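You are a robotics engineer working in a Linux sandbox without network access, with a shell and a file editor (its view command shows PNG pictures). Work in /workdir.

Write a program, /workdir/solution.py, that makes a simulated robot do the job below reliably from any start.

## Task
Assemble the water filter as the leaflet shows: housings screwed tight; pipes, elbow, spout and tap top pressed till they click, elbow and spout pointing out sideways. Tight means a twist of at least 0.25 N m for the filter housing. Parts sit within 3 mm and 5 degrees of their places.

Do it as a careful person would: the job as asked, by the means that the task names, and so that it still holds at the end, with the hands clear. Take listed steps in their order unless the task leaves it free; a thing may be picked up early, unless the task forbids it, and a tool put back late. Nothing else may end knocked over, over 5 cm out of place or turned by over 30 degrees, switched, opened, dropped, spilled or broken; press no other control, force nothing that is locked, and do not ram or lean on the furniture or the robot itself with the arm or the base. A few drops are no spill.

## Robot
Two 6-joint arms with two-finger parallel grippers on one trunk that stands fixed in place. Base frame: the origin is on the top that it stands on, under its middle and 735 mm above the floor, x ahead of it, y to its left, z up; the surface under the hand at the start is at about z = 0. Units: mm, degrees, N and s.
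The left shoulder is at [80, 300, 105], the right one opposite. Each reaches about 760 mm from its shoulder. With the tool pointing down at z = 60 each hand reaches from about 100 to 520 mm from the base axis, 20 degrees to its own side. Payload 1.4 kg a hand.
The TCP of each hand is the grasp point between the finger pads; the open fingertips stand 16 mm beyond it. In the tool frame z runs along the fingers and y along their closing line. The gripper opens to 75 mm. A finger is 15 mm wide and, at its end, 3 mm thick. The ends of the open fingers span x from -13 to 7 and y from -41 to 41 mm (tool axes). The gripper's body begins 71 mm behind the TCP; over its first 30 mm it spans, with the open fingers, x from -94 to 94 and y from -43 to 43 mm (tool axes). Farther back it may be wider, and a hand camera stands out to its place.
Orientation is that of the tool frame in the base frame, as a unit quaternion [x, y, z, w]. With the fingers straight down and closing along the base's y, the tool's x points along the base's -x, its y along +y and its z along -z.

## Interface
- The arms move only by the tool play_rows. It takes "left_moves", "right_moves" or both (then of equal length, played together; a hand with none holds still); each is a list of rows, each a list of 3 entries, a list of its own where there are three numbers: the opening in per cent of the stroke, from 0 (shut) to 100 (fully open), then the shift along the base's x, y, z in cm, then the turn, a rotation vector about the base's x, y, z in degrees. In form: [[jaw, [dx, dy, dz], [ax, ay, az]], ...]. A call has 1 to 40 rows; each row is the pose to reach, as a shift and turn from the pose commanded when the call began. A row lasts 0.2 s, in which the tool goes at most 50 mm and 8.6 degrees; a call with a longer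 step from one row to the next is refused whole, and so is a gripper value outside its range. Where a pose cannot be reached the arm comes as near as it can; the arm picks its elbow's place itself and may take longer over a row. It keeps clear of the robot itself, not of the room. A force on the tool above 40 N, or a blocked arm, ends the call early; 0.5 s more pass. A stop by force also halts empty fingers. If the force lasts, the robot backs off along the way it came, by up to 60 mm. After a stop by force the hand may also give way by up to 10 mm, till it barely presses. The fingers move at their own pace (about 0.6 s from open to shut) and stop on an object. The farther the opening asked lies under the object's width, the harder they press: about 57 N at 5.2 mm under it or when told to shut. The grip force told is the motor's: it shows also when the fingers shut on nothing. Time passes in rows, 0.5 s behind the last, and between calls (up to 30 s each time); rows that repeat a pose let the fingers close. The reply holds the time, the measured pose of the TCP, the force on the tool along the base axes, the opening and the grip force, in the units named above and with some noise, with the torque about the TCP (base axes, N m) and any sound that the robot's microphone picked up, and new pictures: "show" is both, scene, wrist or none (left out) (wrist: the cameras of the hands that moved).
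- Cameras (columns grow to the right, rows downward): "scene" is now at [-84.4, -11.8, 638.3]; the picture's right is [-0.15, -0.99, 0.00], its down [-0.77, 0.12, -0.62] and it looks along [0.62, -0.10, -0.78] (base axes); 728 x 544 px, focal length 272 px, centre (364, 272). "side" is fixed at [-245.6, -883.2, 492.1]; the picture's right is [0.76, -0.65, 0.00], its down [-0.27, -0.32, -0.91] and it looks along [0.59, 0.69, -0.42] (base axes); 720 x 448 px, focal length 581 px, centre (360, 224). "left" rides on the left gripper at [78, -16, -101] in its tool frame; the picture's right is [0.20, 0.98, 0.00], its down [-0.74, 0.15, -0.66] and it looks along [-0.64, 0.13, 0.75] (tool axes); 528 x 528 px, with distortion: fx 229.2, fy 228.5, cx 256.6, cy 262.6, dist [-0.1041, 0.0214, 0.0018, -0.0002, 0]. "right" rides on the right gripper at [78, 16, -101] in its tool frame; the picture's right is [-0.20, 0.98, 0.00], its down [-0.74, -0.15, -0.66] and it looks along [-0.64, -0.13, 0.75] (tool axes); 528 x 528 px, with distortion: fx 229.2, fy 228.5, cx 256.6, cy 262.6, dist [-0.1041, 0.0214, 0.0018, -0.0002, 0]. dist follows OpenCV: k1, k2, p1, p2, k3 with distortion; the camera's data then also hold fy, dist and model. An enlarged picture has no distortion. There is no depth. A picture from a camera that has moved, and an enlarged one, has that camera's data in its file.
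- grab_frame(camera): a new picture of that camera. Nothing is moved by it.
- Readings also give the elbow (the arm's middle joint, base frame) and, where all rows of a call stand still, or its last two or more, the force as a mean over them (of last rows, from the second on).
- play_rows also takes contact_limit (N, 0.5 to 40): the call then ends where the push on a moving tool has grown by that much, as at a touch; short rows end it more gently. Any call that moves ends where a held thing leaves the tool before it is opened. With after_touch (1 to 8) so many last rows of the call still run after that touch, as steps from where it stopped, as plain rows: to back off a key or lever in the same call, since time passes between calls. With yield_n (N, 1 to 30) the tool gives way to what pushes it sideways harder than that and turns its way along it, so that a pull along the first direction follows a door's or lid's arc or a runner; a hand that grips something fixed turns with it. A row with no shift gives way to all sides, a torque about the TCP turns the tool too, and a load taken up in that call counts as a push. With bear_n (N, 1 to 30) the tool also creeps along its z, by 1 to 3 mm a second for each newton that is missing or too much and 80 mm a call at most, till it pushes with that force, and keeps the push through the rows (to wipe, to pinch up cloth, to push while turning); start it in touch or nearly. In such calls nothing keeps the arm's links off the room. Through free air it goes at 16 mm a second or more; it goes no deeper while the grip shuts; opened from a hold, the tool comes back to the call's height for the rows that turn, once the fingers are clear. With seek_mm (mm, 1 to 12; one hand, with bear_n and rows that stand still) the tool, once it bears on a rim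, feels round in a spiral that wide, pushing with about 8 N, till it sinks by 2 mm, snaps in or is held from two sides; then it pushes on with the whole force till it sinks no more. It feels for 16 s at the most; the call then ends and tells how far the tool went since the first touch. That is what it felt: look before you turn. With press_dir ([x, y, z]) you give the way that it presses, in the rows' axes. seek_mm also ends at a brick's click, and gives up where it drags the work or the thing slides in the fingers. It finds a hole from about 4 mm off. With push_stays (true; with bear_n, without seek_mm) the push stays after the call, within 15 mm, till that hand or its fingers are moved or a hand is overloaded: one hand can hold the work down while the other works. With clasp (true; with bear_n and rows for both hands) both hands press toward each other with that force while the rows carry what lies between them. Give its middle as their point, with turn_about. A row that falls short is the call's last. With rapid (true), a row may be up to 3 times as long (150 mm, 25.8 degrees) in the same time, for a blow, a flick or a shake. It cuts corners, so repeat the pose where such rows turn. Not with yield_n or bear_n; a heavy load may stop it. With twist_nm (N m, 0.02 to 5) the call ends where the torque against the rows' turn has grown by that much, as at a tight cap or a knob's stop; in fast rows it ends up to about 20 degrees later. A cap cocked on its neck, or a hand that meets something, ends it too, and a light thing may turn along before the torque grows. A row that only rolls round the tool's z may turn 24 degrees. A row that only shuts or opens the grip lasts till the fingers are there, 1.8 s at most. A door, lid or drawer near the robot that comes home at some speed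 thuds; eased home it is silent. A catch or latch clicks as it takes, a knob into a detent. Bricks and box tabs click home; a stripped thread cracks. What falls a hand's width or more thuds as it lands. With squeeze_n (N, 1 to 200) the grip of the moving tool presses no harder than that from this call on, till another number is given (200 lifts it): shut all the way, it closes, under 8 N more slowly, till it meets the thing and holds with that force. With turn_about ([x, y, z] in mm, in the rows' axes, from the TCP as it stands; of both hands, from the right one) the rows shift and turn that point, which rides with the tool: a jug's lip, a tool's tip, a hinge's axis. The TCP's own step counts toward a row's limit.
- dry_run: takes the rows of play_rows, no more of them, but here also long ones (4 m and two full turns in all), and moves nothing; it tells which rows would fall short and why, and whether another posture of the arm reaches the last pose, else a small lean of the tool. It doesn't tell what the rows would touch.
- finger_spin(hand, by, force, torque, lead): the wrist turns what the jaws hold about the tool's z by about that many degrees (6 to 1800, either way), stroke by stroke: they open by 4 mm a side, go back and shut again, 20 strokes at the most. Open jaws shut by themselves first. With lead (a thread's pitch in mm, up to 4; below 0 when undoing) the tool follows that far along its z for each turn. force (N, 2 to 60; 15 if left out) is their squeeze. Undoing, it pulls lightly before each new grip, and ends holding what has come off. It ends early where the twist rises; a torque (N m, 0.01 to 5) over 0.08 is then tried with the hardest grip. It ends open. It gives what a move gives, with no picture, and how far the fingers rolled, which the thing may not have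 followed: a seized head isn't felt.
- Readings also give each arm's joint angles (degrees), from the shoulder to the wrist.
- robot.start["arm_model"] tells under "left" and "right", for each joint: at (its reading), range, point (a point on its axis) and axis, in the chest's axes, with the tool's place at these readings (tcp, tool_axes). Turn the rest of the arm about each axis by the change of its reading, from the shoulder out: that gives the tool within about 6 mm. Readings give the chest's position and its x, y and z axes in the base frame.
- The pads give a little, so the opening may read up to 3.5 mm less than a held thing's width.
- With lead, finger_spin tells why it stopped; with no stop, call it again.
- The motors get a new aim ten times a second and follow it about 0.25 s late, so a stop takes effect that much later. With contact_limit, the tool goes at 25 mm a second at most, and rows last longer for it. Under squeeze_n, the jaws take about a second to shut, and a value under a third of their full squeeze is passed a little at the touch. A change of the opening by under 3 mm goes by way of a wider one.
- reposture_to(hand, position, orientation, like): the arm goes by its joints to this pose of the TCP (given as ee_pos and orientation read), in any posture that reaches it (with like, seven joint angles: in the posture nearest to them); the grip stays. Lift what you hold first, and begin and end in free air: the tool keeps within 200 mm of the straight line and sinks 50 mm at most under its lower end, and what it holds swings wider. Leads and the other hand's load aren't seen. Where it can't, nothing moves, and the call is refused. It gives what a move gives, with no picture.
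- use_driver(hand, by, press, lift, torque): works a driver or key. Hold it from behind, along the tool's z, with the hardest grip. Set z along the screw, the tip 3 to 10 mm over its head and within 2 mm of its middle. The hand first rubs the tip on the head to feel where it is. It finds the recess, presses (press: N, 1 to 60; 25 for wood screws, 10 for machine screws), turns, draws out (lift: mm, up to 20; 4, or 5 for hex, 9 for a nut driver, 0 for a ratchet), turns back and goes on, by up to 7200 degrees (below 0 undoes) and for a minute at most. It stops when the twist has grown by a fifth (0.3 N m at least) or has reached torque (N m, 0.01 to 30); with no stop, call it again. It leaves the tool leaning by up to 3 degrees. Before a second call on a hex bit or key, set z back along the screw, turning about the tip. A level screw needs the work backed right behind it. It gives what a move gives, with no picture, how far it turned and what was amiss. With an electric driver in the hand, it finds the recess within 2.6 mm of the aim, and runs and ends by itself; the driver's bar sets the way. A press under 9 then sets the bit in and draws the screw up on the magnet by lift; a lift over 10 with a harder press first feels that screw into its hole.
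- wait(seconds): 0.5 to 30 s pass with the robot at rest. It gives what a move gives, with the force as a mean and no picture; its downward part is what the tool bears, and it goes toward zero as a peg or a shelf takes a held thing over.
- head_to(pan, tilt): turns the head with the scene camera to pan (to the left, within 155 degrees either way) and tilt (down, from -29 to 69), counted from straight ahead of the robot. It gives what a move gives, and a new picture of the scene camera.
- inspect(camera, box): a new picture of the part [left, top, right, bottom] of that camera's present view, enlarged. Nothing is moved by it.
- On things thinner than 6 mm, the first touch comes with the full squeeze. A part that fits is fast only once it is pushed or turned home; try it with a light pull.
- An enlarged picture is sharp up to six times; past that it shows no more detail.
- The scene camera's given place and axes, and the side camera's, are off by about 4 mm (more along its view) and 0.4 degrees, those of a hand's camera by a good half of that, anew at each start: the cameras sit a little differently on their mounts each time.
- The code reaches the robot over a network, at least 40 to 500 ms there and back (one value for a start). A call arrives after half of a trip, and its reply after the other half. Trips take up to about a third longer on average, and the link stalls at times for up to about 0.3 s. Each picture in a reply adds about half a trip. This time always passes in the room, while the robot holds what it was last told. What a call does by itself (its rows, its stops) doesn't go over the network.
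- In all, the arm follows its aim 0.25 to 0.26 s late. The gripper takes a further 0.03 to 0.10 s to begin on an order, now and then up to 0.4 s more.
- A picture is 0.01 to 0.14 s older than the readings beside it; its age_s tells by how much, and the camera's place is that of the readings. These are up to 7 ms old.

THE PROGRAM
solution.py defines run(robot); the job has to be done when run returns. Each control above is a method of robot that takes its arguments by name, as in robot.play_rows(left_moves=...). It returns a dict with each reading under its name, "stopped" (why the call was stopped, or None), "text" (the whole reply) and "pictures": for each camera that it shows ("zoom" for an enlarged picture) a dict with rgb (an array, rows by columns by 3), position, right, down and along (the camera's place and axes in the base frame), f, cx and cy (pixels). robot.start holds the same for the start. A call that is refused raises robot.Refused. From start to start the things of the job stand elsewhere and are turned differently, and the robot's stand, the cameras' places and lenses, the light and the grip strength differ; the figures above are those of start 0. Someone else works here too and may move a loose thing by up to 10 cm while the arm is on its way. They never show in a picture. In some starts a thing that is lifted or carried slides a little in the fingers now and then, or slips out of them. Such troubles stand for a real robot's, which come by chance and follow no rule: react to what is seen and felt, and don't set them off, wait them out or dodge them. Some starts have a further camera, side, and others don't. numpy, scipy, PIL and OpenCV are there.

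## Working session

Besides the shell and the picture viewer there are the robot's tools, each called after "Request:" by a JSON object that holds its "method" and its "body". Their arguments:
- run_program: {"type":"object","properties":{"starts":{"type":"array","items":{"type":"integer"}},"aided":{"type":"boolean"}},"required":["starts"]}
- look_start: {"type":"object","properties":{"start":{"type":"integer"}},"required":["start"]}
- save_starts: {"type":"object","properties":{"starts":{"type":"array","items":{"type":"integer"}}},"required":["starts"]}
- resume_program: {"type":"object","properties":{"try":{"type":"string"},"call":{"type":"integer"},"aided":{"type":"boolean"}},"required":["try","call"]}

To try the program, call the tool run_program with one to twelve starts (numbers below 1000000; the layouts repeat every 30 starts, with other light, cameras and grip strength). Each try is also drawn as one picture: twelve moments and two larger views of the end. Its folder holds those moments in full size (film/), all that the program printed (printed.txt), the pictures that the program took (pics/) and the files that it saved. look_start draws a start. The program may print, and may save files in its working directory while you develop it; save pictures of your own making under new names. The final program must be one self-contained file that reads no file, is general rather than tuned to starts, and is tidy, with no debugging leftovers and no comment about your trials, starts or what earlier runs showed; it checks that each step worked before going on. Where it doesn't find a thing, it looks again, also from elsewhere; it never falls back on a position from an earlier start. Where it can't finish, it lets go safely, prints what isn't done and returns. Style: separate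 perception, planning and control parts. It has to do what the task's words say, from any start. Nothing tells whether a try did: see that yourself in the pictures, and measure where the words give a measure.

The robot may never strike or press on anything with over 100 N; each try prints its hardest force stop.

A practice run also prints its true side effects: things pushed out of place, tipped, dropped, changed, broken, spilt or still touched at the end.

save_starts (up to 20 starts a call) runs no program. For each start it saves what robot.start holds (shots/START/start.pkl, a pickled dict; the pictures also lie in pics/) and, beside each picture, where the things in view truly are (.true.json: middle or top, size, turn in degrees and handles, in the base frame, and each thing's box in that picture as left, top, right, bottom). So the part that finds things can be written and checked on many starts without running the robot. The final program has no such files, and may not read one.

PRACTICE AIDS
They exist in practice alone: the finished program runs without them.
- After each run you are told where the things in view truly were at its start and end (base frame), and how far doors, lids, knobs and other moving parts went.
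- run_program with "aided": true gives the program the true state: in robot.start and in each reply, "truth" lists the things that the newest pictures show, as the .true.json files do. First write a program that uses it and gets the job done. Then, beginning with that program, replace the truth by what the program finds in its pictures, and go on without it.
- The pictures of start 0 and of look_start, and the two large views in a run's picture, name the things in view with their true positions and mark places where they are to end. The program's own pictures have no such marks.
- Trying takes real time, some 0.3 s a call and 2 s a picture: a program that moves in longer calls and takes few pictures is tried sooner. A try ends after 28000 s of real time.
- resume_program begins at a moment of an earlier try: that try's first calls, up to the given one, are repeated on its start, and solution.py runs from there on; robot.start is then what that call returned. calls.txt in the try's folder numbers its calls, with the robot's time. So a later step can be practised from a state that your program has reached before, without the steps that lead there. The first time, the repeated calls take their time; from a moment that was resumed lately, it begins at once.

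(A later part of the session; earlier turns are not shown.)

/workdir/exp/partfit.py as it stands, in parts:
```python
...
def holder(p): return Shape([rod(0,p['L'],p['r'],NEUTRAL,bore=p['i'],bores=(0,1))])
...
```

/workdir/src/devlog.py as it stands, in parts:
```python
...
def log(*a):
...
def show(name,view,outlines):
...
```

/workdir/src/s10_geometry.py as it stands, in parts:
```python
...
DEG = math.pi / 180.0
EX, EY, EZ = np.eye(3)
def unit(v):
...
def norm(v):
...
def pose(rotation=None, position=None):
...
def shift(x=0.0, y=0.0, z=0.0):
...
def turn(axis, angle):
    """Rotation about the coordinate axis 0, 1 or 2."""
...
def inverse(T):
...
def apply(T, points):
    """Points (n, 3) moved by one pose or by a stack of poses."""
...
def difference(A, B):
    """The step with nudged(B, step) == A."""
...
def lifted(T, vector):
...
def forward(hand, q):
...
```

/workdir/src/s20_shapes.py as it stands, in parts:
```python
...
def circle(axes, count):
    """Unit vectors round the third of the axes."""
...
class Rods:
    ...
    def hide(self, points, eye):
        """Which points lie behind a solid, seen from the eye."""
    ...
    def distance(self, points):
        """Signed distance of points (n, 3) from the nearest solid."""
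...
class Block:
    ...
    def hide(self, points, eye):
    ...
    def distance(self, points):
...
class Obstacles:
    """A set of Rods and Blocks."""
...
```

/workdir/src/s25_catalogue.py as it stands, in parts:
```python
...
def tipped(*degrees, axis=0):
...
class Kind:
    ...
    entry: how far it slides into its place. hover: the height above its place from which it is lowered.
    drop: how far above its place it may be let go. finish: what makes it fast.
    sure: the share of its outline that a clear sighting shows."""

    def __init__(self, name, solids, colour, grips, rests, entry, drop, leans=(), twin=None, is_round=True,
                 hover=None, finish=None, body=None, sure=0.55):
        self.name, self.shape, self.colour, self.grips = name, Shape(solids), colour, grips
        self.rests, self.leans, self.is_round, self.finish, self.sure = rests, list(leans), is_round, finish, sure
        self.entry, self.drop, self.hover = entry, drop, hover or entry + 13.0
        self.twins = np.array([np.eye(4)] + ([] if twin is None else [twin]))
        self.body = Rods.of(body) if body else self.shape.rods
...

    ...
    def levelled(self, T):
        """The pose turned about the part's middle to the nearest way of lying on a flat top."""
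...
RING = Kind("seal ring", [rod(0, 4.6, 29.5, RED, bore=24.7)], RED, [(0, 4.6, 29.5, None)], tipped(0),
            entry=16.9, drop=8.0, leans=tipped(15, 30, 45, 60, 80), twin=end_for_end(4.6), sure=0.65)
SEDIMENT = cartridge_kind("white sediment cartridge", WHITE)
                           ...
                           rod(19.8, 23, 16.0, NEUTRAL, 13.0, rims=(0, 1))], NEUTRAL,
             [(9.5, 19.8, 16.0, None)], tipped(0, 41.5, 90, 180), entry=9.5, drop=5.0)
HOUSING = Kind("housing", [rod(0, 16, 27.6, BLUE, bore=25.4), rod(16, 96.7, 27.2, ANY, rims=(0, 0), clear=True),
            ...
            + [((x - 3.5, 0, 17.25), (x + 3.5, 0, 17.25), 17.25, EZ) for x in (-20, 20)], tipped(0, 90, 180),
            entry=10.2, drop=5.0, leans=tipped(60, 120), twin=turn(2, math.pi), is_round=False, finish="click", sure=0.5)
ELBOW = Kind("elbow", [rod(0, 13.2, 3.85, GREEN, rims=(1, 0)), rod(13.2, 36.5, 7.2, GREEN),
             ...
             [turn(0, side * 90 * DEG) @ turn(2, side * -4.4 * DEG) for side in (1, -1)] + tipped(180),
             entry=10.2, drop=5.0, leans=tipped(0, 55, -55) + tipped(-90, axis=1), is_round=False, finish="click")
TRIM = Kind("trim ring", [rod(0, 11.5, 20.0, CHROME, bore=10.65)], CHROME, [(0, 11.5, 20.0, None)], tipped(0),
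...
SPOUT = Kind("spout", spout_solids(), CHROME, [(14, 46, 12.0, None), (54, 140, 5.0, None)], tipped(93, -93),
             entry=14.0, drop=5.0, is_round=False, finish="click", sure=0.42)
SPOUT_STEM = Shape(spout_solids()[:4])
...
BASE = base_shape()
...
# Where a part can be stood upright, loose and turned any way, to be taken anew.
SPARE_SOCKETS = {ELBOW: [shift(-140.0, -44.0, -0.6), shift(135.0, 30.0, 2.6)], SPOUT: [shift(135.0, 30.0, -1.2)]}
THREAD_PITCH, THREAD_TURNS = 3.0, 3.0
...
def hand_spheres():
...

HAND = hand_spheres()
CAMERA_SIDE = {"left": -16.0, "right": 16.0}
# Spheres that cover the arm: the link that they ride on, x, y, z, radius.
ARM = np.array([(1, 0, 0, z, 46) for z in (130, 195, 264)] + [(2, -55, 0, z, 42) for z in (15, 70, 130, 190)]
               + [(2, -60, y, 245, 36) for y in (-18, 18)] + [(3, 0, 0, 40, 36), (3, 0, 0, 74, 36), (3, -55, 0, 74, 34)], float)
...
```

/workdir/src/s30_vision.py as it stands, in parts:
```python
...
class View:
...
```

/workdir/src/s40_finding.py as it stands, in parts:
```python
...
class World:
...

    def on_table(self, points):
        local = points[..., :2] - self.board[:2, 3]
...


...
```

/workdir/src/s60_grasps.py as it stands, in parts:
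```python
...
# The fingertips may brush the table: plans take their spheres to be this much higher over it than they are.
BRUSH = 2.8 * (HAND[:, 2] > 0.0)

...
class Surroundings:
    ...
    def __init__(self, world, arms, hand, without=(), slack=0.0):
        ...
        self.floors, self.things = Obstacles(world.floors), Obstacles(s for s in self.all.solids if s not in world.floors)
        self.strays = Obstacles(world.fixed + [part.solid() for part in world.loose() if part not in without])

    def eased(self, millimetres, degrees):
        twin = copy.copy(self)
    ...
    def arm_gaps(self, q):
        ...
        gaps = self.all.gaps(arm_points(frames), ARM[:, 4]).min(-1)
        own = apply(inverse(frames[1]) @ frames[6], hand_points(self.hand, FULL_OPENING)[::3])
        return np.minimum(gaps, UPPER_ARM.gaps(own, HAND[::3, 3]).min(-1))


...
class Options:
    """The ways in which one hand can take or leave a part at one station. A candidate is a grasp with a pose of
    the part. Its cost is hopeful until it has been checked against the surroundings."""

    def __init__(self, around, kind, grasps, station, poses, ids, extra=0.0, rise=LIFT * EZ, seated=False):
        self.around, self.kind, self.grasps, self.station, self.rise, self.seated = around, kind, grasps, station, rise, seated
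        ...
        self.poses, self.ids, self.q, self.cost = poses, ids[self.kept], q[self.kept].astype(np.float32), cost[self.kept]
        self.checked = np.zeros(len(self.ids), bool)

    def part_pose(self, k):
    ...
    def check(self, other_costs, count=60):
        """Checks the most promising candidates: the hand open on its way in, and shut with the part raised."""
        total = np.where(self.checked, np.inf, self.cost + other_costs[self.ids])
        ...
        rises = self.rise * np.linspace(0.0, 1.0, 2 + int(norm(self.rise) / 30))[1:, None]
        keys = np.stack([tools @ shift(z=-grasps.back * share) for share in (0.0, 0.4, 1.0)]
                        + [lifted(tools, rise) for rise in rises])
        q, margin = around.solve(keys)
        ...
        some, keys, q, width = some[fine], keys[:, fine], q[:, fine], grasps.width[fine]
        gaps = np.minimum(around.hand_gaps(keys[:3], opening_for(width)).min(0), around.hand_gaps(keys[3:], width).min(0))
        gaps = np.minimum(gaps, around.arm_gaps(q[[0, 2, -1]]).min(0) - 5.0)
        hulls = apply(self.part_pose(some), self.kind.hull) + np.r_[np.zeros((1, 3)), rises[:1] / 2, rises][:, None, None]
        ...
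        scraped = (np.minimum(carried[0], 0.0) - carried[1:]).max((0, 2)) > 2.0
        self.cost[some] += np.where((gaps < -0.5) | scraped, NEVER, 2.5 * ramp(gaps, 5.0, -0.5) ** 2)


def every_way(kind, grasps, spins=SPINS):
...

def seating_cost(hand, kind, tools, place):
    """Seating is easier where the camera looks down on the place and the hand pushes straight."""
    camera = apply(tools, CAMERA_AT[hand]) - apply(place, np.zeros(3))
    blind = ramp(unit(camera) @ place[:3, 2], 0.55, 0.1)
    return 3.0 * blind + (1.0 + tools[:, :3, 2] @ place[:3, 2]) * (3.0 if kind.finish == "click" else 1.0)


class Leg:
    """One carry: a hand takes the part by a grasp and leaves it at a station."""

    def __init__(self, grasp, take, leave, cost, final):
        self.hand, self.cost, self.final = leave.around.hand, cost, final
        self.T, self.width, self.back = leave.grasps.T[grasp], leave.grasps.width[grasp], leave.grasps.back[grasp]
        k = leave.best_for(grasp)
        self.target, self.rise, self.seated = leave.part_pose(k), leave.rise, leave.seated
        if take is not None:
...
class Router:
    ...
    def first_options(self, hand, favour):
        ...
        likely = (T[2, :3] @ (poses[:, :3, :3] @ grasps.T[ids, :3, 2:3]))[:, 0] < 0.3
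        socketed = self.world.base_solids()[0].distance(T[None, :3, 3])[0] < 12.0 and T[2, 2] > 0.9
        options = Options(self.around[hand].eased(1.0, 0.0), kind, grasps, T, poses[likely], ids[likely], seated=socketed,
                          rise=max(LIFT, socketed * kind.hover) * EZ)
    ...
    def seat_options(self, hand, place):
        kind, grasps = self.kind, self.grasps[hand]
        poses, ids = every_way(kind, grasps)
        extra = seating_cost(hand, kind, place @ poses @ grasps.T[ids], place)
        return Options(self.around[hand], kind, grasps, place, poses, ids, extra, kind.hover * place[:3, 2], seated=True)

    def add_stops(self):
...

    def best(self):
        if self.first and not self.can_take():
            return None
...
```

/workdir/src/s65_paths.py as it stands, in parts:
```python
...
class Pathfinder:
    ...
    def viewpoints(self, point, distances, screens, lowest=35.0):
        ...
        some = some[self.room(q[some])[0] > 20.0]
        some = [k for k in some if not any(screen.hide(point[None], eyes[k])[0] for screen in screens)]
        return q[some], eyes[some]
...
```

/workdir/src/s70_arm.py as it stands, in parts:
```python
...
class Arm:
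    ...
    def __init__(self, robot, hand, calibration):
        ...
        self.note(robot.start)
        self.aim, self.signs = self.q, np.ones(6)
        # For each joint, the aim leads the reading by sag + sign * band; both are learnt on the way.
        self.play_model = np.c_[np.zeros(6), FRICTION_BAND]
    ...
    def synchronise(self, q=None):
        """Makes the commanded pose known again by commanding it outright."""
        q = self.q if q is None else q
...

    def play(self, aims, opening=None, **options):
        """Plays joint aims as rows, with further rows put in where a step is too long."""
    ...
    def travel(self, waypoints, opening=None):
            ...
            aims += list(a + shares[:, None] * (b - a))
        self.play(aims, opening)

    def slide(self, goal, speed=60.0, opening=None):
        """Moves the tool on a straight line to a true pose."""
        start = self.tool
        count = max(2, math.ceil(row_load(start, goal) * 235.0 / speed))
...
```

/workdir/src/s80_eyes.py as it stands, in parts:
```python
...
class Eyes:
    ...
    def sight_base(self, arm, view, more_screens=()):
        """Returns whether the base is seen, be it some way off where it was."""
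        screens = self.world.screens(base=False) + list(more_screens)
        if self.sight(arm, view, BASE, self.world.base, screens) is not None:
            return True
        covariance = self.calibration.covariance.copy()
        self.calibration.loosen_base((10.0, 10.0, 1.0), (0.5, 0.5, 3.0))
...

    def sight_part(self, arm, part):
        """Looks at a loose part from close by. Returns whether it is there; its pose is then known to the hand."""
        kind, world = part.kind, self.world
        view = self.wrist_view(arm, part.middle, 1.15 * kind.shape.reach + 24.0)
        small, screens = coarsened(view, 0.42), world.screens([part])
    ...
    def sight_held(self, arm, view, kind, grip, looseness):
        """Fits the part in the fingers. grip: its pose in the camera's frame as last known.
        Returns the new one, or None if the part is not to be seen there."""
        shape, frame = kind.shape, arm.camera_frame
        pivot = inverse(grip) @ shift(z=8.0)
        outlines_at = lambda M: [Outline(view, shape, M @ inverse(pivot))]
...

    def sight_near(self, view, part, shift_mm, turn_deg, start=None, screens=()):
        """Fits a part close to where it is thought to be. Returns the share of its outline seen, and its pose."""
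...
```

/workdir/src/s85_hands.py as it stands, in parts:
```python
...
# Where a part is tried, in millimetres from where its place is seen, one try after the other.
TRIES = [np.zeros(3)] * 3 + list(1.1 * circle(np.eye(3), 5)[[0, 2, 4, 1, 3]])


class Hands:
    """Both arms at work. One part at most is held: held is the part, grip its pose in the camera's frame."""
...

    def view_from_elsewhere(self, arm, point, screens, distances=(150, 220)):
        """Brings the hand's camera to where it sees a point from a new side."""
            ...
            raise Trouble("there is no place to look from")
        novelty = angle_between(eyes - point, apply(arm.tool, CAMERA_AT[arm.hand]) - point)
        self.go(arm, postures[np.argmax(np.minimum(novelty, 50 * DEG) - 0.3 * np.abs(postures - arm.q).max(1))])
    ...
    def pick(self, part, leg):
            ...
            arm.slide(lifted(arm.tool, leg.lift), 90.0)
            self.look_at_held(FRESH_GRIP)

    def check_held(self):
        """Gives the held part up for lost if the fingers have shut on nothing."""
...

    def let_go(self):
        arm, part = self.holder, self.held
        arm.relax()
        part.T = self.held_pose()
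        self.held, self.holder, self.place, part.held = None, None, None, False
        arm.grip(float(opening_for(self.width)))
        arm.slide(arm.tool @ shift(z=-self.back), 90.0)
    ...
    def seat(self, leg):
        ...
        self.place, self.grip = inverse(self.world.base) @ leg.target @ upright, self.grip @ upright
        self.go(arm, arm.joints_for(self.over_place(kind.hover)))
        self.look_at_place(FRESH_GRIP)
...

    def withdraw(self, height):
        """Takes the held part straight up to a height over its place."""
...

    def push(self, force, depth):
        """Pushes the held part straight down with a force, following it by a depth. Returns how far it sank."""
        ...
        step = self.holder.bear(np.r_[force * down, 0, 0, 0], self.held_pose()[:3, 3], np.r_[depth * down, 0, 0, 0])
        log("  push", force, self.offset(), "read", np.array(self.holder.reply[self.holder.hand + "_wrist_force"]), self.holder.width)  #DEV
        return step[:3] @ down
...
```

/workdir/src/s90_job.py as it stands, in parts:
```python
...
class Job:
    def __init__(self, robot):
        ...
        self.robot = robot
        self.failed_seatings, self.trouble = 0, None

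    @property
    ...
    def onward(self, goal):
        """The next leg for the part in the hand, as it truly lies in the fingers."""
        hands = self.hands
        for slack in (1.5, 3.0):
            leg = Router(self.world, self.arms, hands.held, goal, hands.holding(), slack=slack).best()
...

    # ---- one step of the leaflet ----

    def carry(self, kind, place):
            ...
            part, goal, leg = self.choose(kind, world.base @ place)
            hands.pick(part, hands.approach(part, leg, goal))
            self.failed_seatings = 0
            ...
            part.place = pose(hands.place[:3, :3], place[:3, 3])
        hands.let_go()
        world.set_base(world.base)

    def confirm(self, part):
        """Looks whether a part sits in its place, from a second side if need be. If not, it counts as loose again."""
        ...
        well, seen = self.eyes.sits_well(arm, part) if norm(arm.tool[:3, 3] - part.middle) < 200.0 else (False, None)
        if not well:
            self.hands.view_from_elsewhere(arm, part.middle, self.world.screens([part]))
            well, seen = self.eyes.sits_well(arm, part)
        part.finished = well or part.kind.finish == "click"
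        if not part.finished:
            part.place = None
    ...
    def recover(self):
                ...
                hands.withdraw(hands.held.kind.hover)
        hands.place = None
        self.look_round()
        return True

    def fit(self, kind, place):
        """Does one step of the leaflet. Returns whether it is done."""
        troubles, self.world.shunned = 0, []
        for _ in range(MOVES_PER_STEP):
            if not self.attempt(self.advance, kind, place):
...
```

View /workdir/v/m.png

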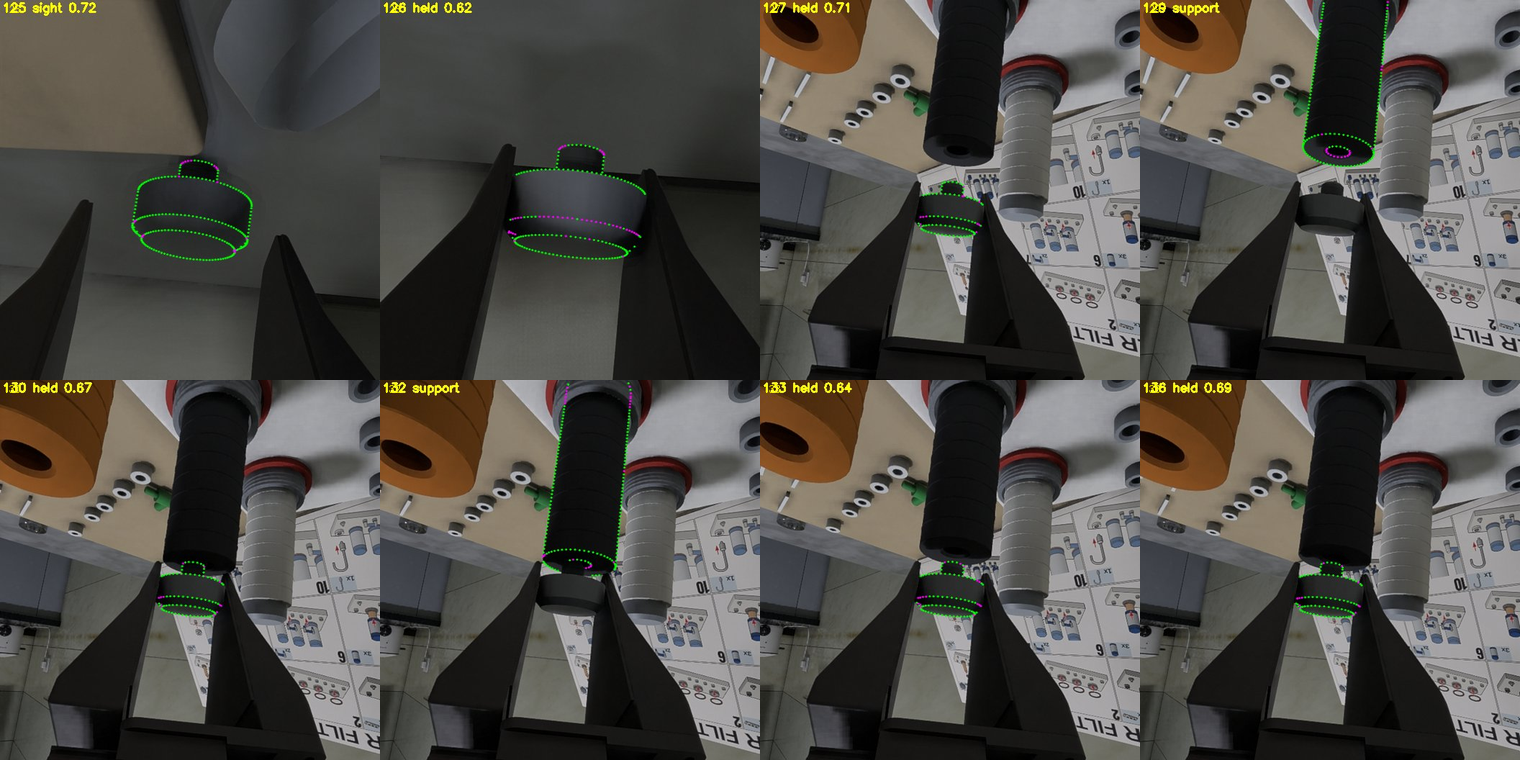

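```bash
cd /workdir && cat > /tmp/e.py <<'E'
import sys; sys.path.insert(0,'exp'); from ed import *
f='s25_catalogue.py'
sub(f,'''    drop: how far above its place it may be let go. finish: what makes it fast.
''','''    drop: how far above its place it may be let go. finish: what makes it fast. pinned: it enters by a pin.
''')
sub(f,'''hover=None, finish=None, body=None, sure=0.55):''','''hover=None, finish=None, body=None, sure=0.55, pinned=False):''')
sub(f,'''        self.entry, self.drop, self.hover = entry, drop, hover or entry + 13.0
''','''        self.entry, self.drop, self.hover, self.pinned = entry, drop, hover or entry + 13.0, pinned
        self.leeway = 0.0 if finish else drop - 3.0
''')
sub(f,'entry=16.9, drop=8.0,','entry=16.9, drop=9.0,')
sub(f,'tipped(0, 41.5, 90, 180), entry=9.5, drop=5.0)','tipped(0, 41.5, 90, 180), entry=9.5, drop=5.2, pinned=True)')
sub(f,'''            entry=10.2, drop=5.0, leans=tipped(60, 120), twin=turn(2, math.pi), is_round=False, finish="click", sure=0.5)''',
'''            entry=10.2, drop=5.0, leans=tipped(60, 120), twin=turn(2, math.pi), is_round=False, finish="click", sure=0.5,
            pinned=True)''')
sub(f,'''leans=tipped(0, 55, -55) + tipped(-90, axis=1), is_round=False, finish="click")''','''leans=tipped(0, 55, -55) + tipped(-90, axis=1), is_round=False, finish="click",
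             pinned=True)''')
sub(f,'''is_round=False, finish="click", sure=0.42)''','''is_round=False, finish="click", sure=0.42, pinned=True)''')
sub(f,'shift(135.0, 30.0, 2.6)]','shift(135.0, 30.0, -0.4)]')
sub(f,'''HAND = hand_spheres()
''','''HAND = hand_spheres()
FINGERTIPS = HAND[:, 2] > 0.0
HAND_SAMPLE = (np.arange(len(HAND)) % 3 == 0) | (HAND[:, 2] < -90.0)
''')
f='s40_finding.py'
sub(f,'''    def on_table(self, points):''','''    def socket_under(self, part):
        """The pose of a loose part that stands in a socket of the base, turned as it is; None if it does not."""
        local = inverse(self.base) @ part.T
        for socket in SPARE_SOCKETS.get(part.kind, []):
            if norm((local - socket)[:3, 3] * (1.0, 1.0, 0.5)) < 7.0 and local[2, 2] > 0.9:
                return self.base @ socket @ turn(2, math.atan2(local[1, 0] - local[0, 1], local[0, 0] + local[1, 1]))

    def settled(self, part):
        """The pose in which a part comes to rest when it is let go in a socket or just over the table."""
        socketed, T = self.socket_under(part), part.kind.levelled(part.T)
        if socketed is not None:
            return socketed
        return lifted(T, (self.floor(part.middle) - apply(T, part.kind.corners)[:, 2].min()) * EZ)

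    def on_table(self, points):''')
f='s60_grasps.py'
sub(f,'BRUSH = 2.8 * (HAND[:, 2] > 0.0)','BRUSH = 2.8 * FINGERTIPS')
sub(f,'''        self.strays = Obstacles(world.fixed + [part.solid() for part in world.loose() if part not in without])
''','''        self.strays = Obstacles(world.fixed + [part.solid() for part in world.loose() if part not in without])
        self.housings = Obstacles(part.solid() for part in world.standing(without) if part.kind is HOUSING)
''')
sub(f,'''hand_points(self.hand, FULL_OPENING)[::3])
        return np.minimum(gaps, UPPER_ARM.gaps(own, HAND[::3, 3]).min(-1))
''','''hand_points(self.hand, FULL_OPENING)[HAND_SAMPLE])
        return np.minimum(gaps, UPPER_ARM.gaps(own, HAND[HAND_SAMPLE, 3]).min(-1))

    def blind_cost(self, tools, points):
        """For housings that stand between the hand's camera and points."""
        eyes = apply(tools, CAMERA_AT[self.hand])
        sight = eyes[:, None] + np.linspace(0.0, 0.85, 8)[:, None] * (points - eyes)[:, None]
        return 4.0 * ramp(self.housings.gaps(sight).min(-1), 14.0, -4.0)
''')
sub(f,'''        self.checked = np.zeros(len(self.ids), bool)
''','''        self.checked, self.leeway = np.zeros(len(self.ids), bool), leeway
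''')
sub(f,'''extra=0.0, rise=LIFT * EZ, seated=False):''','''extra=0.0, rise=LIFT * EZ, seated=False, leeway=0.0):''')
sub(f,'''    the part. Its cost is hopeful until it has been checked against the surroundings."""''','''    the part. Its cost is hopeful until it has been checked against the surroundings.
    rise: the way out of the station. leeway: how far above the station the part may be let go."""''')
sub(f,'''"""Checks the most promising candidates: the hand open on its way in, and shut with the part raised."""''','''"""Checks the most promising candidates: the hand open on its way in, and shut while it raises the part."""''')
sub(f,'''        keys = np.stack([tools @ shift(z=-grasps.back * share) for share in (0.0, 0.4, 1.0)]
''','''        keys = np.stack([lifted(tools, self.leeway * EZ) @ shift(z=-grasps.back * share) for share in (0.0, 0.4, 1.0)]
''')
sub(f,'''        gaps = np.minimum(around.hand_gaps(keys[:3], opening_for(width)).min(0), around.hand_gaps(keys[3:], width).min(0))
''','''        shut = np.r_[keys[:1], keys[3:]]
        gaps = np.minimum(around.hand_gaps(keys[:3], opening_for(width)).min(0), around.hand_gaps(shut, width).min(0))
''')
sub(f,'''        self.cost[some] += np.where((gaps < -0.5) | scraped, NEVER, 2.5 * ramp(gaps, 5.0, -0.5) ** 2)
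''','''        self.cost[some] += np.where((gaps < -0.5) | scraped, NEVER, 2.5 * ramp(gaps, 5.0, -0.5) ** 2)
        self.cost[some] += around.blind_cost(keys[0], self.part_pose(some)[:, :3, 3])
''')
cut(f,'def seating_cost(','class Leg:','''def seating_cost(hand, kind, tools, place):
    """Seating is easier where the camera looks down on the place, but past a long part, and the hand pushes straight."""
    camera, axis = apply(tools, CAMERA_AT[hand]) - place[:3, 3], place[:3, 2]
    blind = ramp(unit(camera) @ axis, 0.55, 0.1) + 1.5 * ramp(norm(np.cross(camera, axis)), 65.0, 25.0) * (kind.shape.reach > 45.0)
    return 3.0 * blind + (1.0 + tools[:, :3, 2] @ axis) * (3.0 if kind.finish == "click" else 1.0)


def overhang_cost(hand, kind, grasps, slack):
    """Fingertips that reach down beside a pin would land on the rim of its hole."""
    tips = apply(grasps.T, hand_points(hand, grasps.width)[:, FINGERTIPS])[..., 2] - HAND[FINGERTIPS, 3]
    room = tips.min(1) + kind.leeway - kind.entry
    return np.where(room > 1.0 - 0.7 * slack, 1.5 * ramp(room, 4.0, 1.0), NEVER) * kind.pinned


''')
sub(f,'''        socketed = self.world.base_solids()[0].distance(T[None, :3, 3])[0] < 12.0 and T[2, 2] > 0.9
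''','''        socketed = self.world.base_solids()[0].distance(T[None, :3, 3])[0] < 12.0 and T[2, 2] > 0.9
''')
sub(f,'''        kind, grasps = self.kind, self.grasps[hand]
        poses, ids = every_way(kind, grasps)
        extra = seating_cost(hand, kind, place @ poses @ grasps.T[ids], place)
        return Options(self.around[hand], kind, grasps, place, poses, ids, extra, kind.hover * place[:3, 2], seated=True)
''','''        kind, grasps, around = self.kind, self.grasps[hand], self.around[hand]
        poses, ids = every_way(kind, grasps)
        extra = seating_cost(hand, kind, place @ poses @ grasps.T[ids], place) + overhang_cost(hand, kind, grasps, around.slack[0])[ids]
        return Options(around, kind, grasps, place, poses, ids, extra, kind.hover * place[:3, 2], True, kind.leeway)
''')
sub(f,'''    def best(self):
        if self.first and not self.can_take():''','''    def set_down_anyhow(self, hand):
        """A leg that lets the held part go as low over a free spot as it can, in whatever attitude."""
        kind, grasps, steps = self.kind, self.grasps[hand], np.arange(12) * 30 * DEG
        tools = turn(2, steps)[:, None, None] @ turn(1, math.pi - steps[:6] / 2)[:, None] @ turn(2, steps)
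        poses = set_on_floor(kind, tools.reshape(-1, 4, 4) @ inverse(grasps.T[-1]))
        poses[:, :2, 3] -= apply(poses, kind.shape.middle)[:, :2]
        poses[:, 2, 3] += 2.0 + np.maximum(4.0 - floor_gaps(hand, poses @ grasps.T[-1], np.full(len(poses), grasps.width[-1])), 0.0)
        falls, legs = 0.2 * apply(poses, kind.shape.middle)[:, 2], []
        for spot in free_spots(self.world, kind, []):
            options = Options(self.around[hand], kind, grasps, pose(position=spot), poses, np.full(len(poses), -1), falls)
            options.check(np.zeros(len(grasps)), len(poses))
            if (options.cost < NEVER).any():
                legs.append(Leg(-1, None, options, options.cost.min(), False))
        return min(legs, key=lambda leg: leg.cost, default=None)

    def best(self):
        if self.first and not self.can_take():''')
f='s65_paths.py'
sub(f,'''screen.hide(point[None], eyes[k])[0]''','''screen.hide(point[None] + 30.0 * away[k], eyes[k])[0]''')
f='s70_arm.py'
sub(f,'''        self.aim, self.signs = self.q, np.ones(6)
''','''        self.aim, self.signs, self.in_step = self.q, np.ones(6), True
''')
cut(f,'''        """Makes the commanded pose known again''','''    def play(''','''        """Makes the commanded pose known again by commanding it outright, or else does so after the next move."""
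        self.aim = self.q if q is None else q
        T = forward(self.hand, self.aim)
        try:
            self.note(self.robot.reposture_to(hand=self.hand, position=T[:3, 3].tolist(),
                                              orientation=Rotation.from_matrix(T[:3, :3]).as_quat().tolist()))
            self.in_step = True
        except self.robot.Refused:
            self.in_step = False

''')
sub(f,'''        self.play(aims, opening)

    def slide''','''        self.play(aims, opening)
        if not self.in_step:
            self.synchronise(self.aim)

    def slide''')
f='s80_eyes.py'
sub(f,'''        screens = self.world.screens(base=False) + list(more_screens)
        if self.sight(''','''        screens = self.world.screens(base=False) + list(more_screens)
        if Outline(view, BASE, self.world.base, screens).lengths().sum() < 60.0:
            return True
        if self.sight(''')
sub(f,'''"""Returns whether the base is seen, be it some way off where it was."""''','''"""Returns whether the base is seen, be it some way off where it was, as far as it is in view at all."""''')
sub(f,'''    def sight_part(self, arm, part):
        """Looks at a loose part from close by. Returns whether it is there; its pose is then known to the hand."""
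        kind, world = part.kind, self.world
''','''    def sight_socketed(self, arm, part):
        """Finds how a part is turned that stands loose in a socket. Returns whether it is there."""
        world, view = self.world, self.wrist_view(arm, part.middle, part.kind.shape.reach + 55.0)
        part.T = inverse(world.base) @ world.socket_under(part)
        seen, before = self.sight_base_without(arm, view, part), part.T
        return seen

    def sight_part(self, arm, part):
        """Looks at a loose part from close by. Returns whether it is there; its pose is then known to the hand."""
        kind, world = part.kind, self.world
        if world.socket_under(part) is not None and self.sight_socketed(arm, part):
            return True
''')
cut(f,'''        part.T = inverse(world.base) @ world.socket_under(part)''','''    def sight_part''','''        local = inverse(world.base) @ world.socket_under(part)
        if not self.sight_base(arm, view):
            return False
        part.T = world.base @ local
        share, T = max((self.sight_near(view, part, (0.8, 0.8, 1.2), (2.5, 2.5, 25.0), part.T @ turn(2, angle * DEG))
                        for angle in (0, -20, 20)), key=lambda fit: fit[0])
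        log("   socketed", share, difference(T, part.T)[:3], difference(T, part.T)[3:] / DEG, show(f"socketed {share:.2f}", view, [Outline(view, part.kind.shape, T, world.screens([part]))]))  #DEV
        if share > 0.5 * part.kind.sure:
            part.T, part.doubtful = world.settled(Part(part.kind, T)), False
        return share > 0.5 * part.kind.sure

''')
cut(f,'''        shape, frame = kind.shape, arm.camera_frame
        pivot''','''    def sight_near''','''        shape, frame, screens = kind.shape, arm.camera_frame, self.world.screens()
        pivot, T = inverse(grip) @ shift(z=8.0), frame @ grip
        outlines_at = lambda M: [Outline(view, shape, M @ inverse(pivot), screens)]
        if outlines_at(T @ pivot)[0].share < 0.4 * Outline(view, shape, T).share:
            return grip

        def fitted(start, expected, looseness, handicap):
            firmness = information(*looseness, frame[:3, :3])
            M = fit_pose(start @ pivot, outlines_at, expected @ pivot, firmness, (6.0, 4.0, 2.5, 1.5, 1.0))[0]
            return quality(outlines_at(M))[0] - handicap, M @ inverse(pivot)

        fits = [fitted(start, T, looseness, 0.0) for start in (T, nudged_onto_edges(view, shape, T, (), 3.0 * max(looseness[0])))]
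        if max(share for share, _ in fits) < 0.85 * kind.sure:
            fits += [fitted(start, T, SLIPPED_GRIP, 0.06) for start in (T, nudged_onto_edges(view, shape, T, (), 8.0))]
        if max(share for share, _ in fits) < 0.75 * kind.sure:
            fits += [fitted(start, start, SLIPPED_GRIP, 0.12) for start in slipped_poses(view, kind, frame, grip)]
        if len(fits) > 2: log("   slipped?", [f[0] for f in fits])  #DEV
        share, seen = max(fits, key=lambda fit: fit[0])
        d = difference(inverse(frame) @ seen @ pivot, grip @ pivot); log("   held", share, d[:3], d[3:] / DEG, show(f"held {share:.2f}", view, [Outline(view, shape, seen, screens)]))  #DEV
        return inverse(frame) @ seen if share > 0.55 * kind.sure else None

''')
sub(f,'''        Returns the new one, or None if the part is not to be seen there."""''','''        Returns the new one (the same while other things hide the part), or None if the part is not there."""''')
f='s85_hands.py'
sub(f,'''TRIES = [np.zeros(3)] * 3 + list(1.1 * circle(np.eye(3), 5)[[0, 2, 4, 1, 3]])''','''TRIES = [np.zeros(3)] * 3 + list(1.1 * circle(np.eye(3), 4)[[0, 2, 1, 3]])''')
cut(f,'''    def view_from_elsewhere''','''        novelty =''','''    def view_from_elsewhere(self, arm, point, screens):
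        """Brings the hand's camera to where it sees a point from a new side."""
        self.calibrate(arm)
        for distances in ((150, 220), (190, 330)):
            postures, eyes = self.pathfinder(arm).viewpoints(point, distances, screens, 30.0)
            if len(postures):
                break
        else:
            raise Trouble("there is no place to look from")
''')
sub(f,'''        part.T = self.held_pose()
        self.held, self.holder''','''        part.T = self.held_pose()
        part.T = self.world.settled(part) if part.place is None else self.world.base @ part.place
        self.held, self.holder''')
sub(f,'''        self.look_at_held(FRESH_GRIP)
        around = Surroundings(self.world, self.arms, arm.hand)
''','''        if not self.seems_held(FRESH_GRIP) and self.held is None:
            raise Trouble("the part has slipped out of the fingers")
        around = Surroundings(self.world, self.arms, arm.hand)
''')
sub(f,'''    def let_go(self):''','''    def seems_held(self, looseness):
        """Looks at the held part. Returns whether it was seen."""
        with contextlib.suppress(Trouble):
            return self.look_at_held(looseness) is not None
        return False

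    def let_go(self):''')
cut(f,'''        self.go(arm, arm.joints_for(self.over_place(kind.hover)))''','''    def withdraw''','''        # A spare socket may stand higher than the part's own.
        entry = kind.entry + (0.0 if leg.final else 3.0)
        self.go(arm, arm.joints_for(self.over_place(kind.hover + entry - kind.entry)))
        self.look_at_place(FRESH_GRIP)
        if kind is HOUSING:
            arm.glide(self.over_place(kind.hover - 3.0), 5.0 * EZ)
            arm.slide(self.over_place(entry + 14.0))
        for aside in TRIES:
            arm.glide(self.over_place(entry + 5.0, aside), 8.0 * EZ)
            self.look_at_place(KNOWN_GRIP)
            arm.glide(self.over_place(kind.entry - 3.5, aside), (entry - kind.entry + 9.0) * EZ, free=False)
            self.calibration.loosen_base((0.7, 0.7, 0.2), (0.1, 0.1, 0.2))
            log("  entered", self.offset(), "of", kind.entry)  #DEV
            for _ in range(2):
                astray = (aside - self.offset()) * (1.0, 1.0, 0.0)
                if self.offset()[2] > kind.entry - 2.5 and norm(astray) < 4.0:
                    self.push(3.5, 1.0, astray)
            if self.offset()[2] < kind.entry - 2.5 and (self.press() if leg.final and kind.finish == "click" else self.sink()):
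                return
            self.withdraw(entry + 11.0)
        raise Misfit(f"the {kind.name} does not go in")

''')
cut(f,'''    def push(self, force, depth):''','''        log("  push"''','''    def push(self, force, depth, aside=np.zeros(3)):
        """Pushes the held part down with a force, following it by a depth, and sideways by a small shift.
        Returns how far it sank."""
        down, aside = -self.world.base[:3, 2], self.world.base[:3, :3] @ aside
        load, step = force * down + aside * min(1.0, 1.5 / (norm(aside) + 1e-9)), depth * down + aside
        step = self.holder.bear(np.r_[load, 0, 0, 0], self.held_pose()[:3, 3], np.r_[step, 0, 0, 0])
''')
sub(f,'''class Hands:''','''class Misfit(Trouble):
    """A part does not go into its place the way it is held."""


class Hands:''')
f='s90_job.py'
sub(f,'''        self.failed_seatings, self.trouble = 0, None
''','''        self.failed_seatings, self.trouble, self.last_stop = 0, None, None
''')
cut(f,'''        hands = self.hands
        for slack in (1.5, 3.0):''','''    # ---- one step of the leaflet''','''        hands, legs = self.hands, []
        router = lambda goal, slack: Router(self.world, self.arms, hands.held, goal, hands.holding(), slack=slack)
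        for slack in (1.5, 3.0):
            legs += filter(None, [router(goal, slack).best()])
            if legs and (legs[-1].final or goal is None):
                return legs[-1]
        if legs or goal is not None:
            return legs[0] if legs else self.onward(None)
        leg = router(None, 1.5).set_down_anyhow(hands.holder.hand)
        log("  anyhow", leg and leg.cost)  #DEV
        if leg is None:
            raise Trouble(f"there is nowhere to put the {hands.held.kind.name}")
        return leg

''')
cut(f,'''            hands.pick(part, hands.approach(part, leg, goal))''','''    def confirm''','''            if self.last_stop is not None and goal is not None and leg.cost > self.last_stop.cost - 2.0:
                world.shunned.append(self.last_stop.target @ self.last_stop.T)
            self.last_stop, self.failed_seatings = None, 0
            hands.pick(part, hands.approach(part, leg, goal))
        else:
            seen = hands.seems_held(SLIPPED_GRIP)
            goal = place if seen and hands.held.kind is kind and self.failed_seatings < 2 else None
        if not hands.check_held():
            raise Trouble(f"the {kind.name} has slipped out of the fingers")
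        part, leg = hands.held, self.onward(None if goal is None else world.base @ place)
        log("  onward", leg.cost, "final" if leg.final else "stop", leg.target[:3, 3], leg.target[2, :3])  #DEV
        self.failed_seatings += 1
        self.last_stop = None if leg.final or goal is None else leg
        with hands.shunning(leg.target @ leg.T):
            if not leg.seated:
                return hands.put_down(leg)
            hands.seat(leg)
        if leg.final:
            part.place = pose(hands.place[:3, :3], place[:3, 3])
        hands.let_go()

''')
cut(f,'''        if not well:
            self.hands.view_from''','''        if not part.finished:''','''        if not well and part.kind.finish != "click":
            self.hands.view_from_elsewhere(arm, part.middle, self.world.screens([part]))
            well, seen = self.eyes.sits_well(arm, part)
        part.finished = well or part.kind.finish == "click"
''')
sub(f,'''                hands.let_go()
                self.world.set_base(self.world.base)
''','''                hands.let_go()
''')
sub(f,'''        hands.place = None
        self.look_round()''','''        hands.place = None
        self.failed_seatings += isinstance(self.trouble, Misfit)
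        self.look_round()''')
sub(f,'''        troubles, self.world.shunned = 0, []
''','''        troubles, self.world.shunned, self.last_stop = 0, [], None
''')
E
python3 /tmp/e.py && cat exp/plan2.py && sed -n '/^class Obstacles/,/^class Shape/p' src/s20_shapes.py | head -50
```

```text
"""closed-loop planning with noise on synthetic layouts: plan2.py step first count"""
from ck import *
K={k.name:k for k,_ in STEPS}
class A:
    def __init__(s,h): s.hand,s.q=h,PARKED
    def kinematics(s): return Kinematics(s.hand,np.eye(4),np.zeros(6))
def world(s):
    board,B,parts=pickle.load(open(f'/workdir/exp/world{s}.pkl','rb')); W=World(board); W.parts=[Part(K[n],T) for n,T in parts]; W.set_base(B); return W
def on_floor(W,kind,R,xy):
    T=set_on_floor(kind,pose(R[:3,:3])@pose(position=-kind.shape.middle)); m=np.r_[xy,0.]
    return lifted(T,np.r_[xy,W.floor(m)])
def free(W,kind,T,without=(),gap=2.):
    P=apply(T,kind.hull); ob=Obstacles([s for s in W.obstacles(without).solids if s not in W.floors])
    return ob.gaps(P).min()>gap and np.ptp(W.floor(P))==0 and W.on_table(P).all()
def synth(seed,step):
    rng=np.random.default_rng(seed); W=world(seed%10); yb=W.board[1,3]; parts=W.parts; W.parts=[]
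    if seed>=10:
        W.base=None
        while True:
            B=shift(rng.uniform(245,545),yb+rng.uniform(-80,100),48.7)@turn(2,rng.uniform(0,2*math.pi) if rng.random()<.6 else rng.choice([0,math.pi])+rng.normal()*.2)
            P=apply(B,np.array(list(itertools.product(np.linspace(-165,165,12),np.linspace(-70,70,6),(-25,0)))))
            if W.obstacles().gaps(P).min()>4: break
        W.set_base(B)
    todo=[k for k,_ in STEPS[step:]]
    for k,pl in STEPS[:step]:
        p=Part(k,W.base@pl); p.place=pl; W.parts.append(p)
    for k in todo:
        old=[p for p in parts if p.kind is k]
        if seed<10 and old: parts.remove(old[0]); W.parts.append(old[0]); continue
        for _ in range(999):
            left=k in (SEDIMENT,CARBON,RESIN,GUIDE,HOUSING)
            xy=np.array([rng.uniform(135,545),yb+(rng.uniform(-30,500) if left else rng.uniform(-510,30))])
            rests=k.rests[:2] if k is ELBOW else k.rests
            T=on_floor(W,k,turn(2,rng.uniform(0,6.28))@rests[rng.integers(len(rests))],xy)
            if free(W,k,T): W.parts.append(Part(k,T)); break
    return W,rng
def simulate(W,rng,step,verbose=False):
    arms={h:A(h) for h in HANDS}; kind,place=STEPS[step]; d=''
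    for n in range(9):
        choices=[(p,W.base@place) for p in W.loose(kind)]
        routes=[(p,Router(W,arms,p,g).best()) for p,g in choices]; routes=[r for r in routes if r[1] is not None]
        if not routes:
            for p,g in choices:
                for b in blockers(W,arms,p,g):
                    leg=Router(W,arms,b,None).best()
                    if leg is not None: routes=[(b,leg)]; d+='B:'+b.kind.name[:4]; break
                if routes: break
        if not routes:
            p=choices[0][0]
            return False,d+(' Xroute' if Router(W,arms,p,W.base@place).can_take() else ' Xtake')+f' {p.middle.round()} up{p.T[2,:3].round(1)} yb{W.board[1,3]:.0f}'
        p,leg=min(routes,key=lambda r:r[1].cost)
        if verbose and p.kind is kind: print(route(Router(W,arms,p,W.base@place)))
        tl=lambda T:angle_between((T@leg.T)[:3,2],-EZ)/DEG
        d+=f" {leg.hand[0].upper()}{leg.cost:.0f}({tl(leg.source):.0f}>{tl(leg.target):.0f}{'S'*leg.seated})"
        if leg.final: return True,d
        W.shunned.append(leg.target@leg.T)
        if leg.seated: p.T=lifted(leg.target,2.0*EZ)@turn(2,rng.normal()*3*DEG)
        else:
            m=apply(leg.target,p.kind.shape.middle)
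            p.T=on_floor(W,p.kind,turn(2,rng.normal()*3*DEG)@p.kind.levelled(leg.target),m[:2]+rng.normal(size=2)*2)
    return False,d+' Xloop'
if __name__=='__main__':
    step,first,count=map(int,sys.argv[1:4]); bad=0; t0=time.time(); legs=[]
    for seed in range(first,first+count):
        W,rng=synth(seed,step); ok,d=simulate(W,rng,step,len(sys.argv)>4 and sys.argv[4]=='v'); bad+=not ok; legs.append(d.count('('))
        if not ok or legs[-1]>3 or len(sys.argv)>4: print(seed,f"base {W.base[:2,3].round()} yaw {math.atan2(W.base[1,0],W.base[0,0])/DEG:.0f}",d,flush=True)
    print(STEPS[step][0].name,'bad',bad,'of',count,'legs',np.bincount(legs),f'{time.time()-t0:.0f}s')
class Obstacles:
    """A set of Rods and Blocks."""

    def __init__(self, solids):
        self.solids = list(solids)
        self.low, self.high = np.array([solid.bounds() for solid in self.solids]).transpose(1, 0, 2)

    def gaps(self, points, radii=0.0, far=25.0):
        """The gap between each sphere (..., 3) and the nearest solid, up to far."""
        flat = points.reshape(-1, 3)
        gaps = np.full(len(flat), float(far))
        if not len(flat):
            return gaps.reshape(points.shape[:-1])
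        radii = np.broadcast_to(radii, points.shape[:-1]).ravel()
        low, high = ((flat.T + sign * (radii + far)).astype(np.float32) for sign in (-1, 1))
        for k in np.nonzero((self.low < high.max(1)).all(1) & (self.high > low.min(1)).all(1))[0]:
            a, b = self.low[k].astype(np.float32), self.high[k].astype(np.float32)
            near = np.nonzero((low[2] < b[2]) & (low[1] < b[1]) & (high[1] > a[1])
                              & (low[0] < b[0]) & (high[0] > a[0]))[0]
            if len(near):
                gaps[near] = np.minimum(gaps[near], self.solids[k].distance(flat[near]) - radii[near])
        return gaps.reshape(points.shape[:-1])


def thinned(points, spacing):
    """A subset that leaves none of the points farther away than spacing."""
    chosen, gaps = [], norm(points - points.mean(0)) + 1e3
    while gaps.max() > spacing:
        chosen.append(gaps.argmax())
        gaps = np.minimum(gaps, norm(points - points[chosen[-1]]))
    return points[chosen]


class Shape:
```

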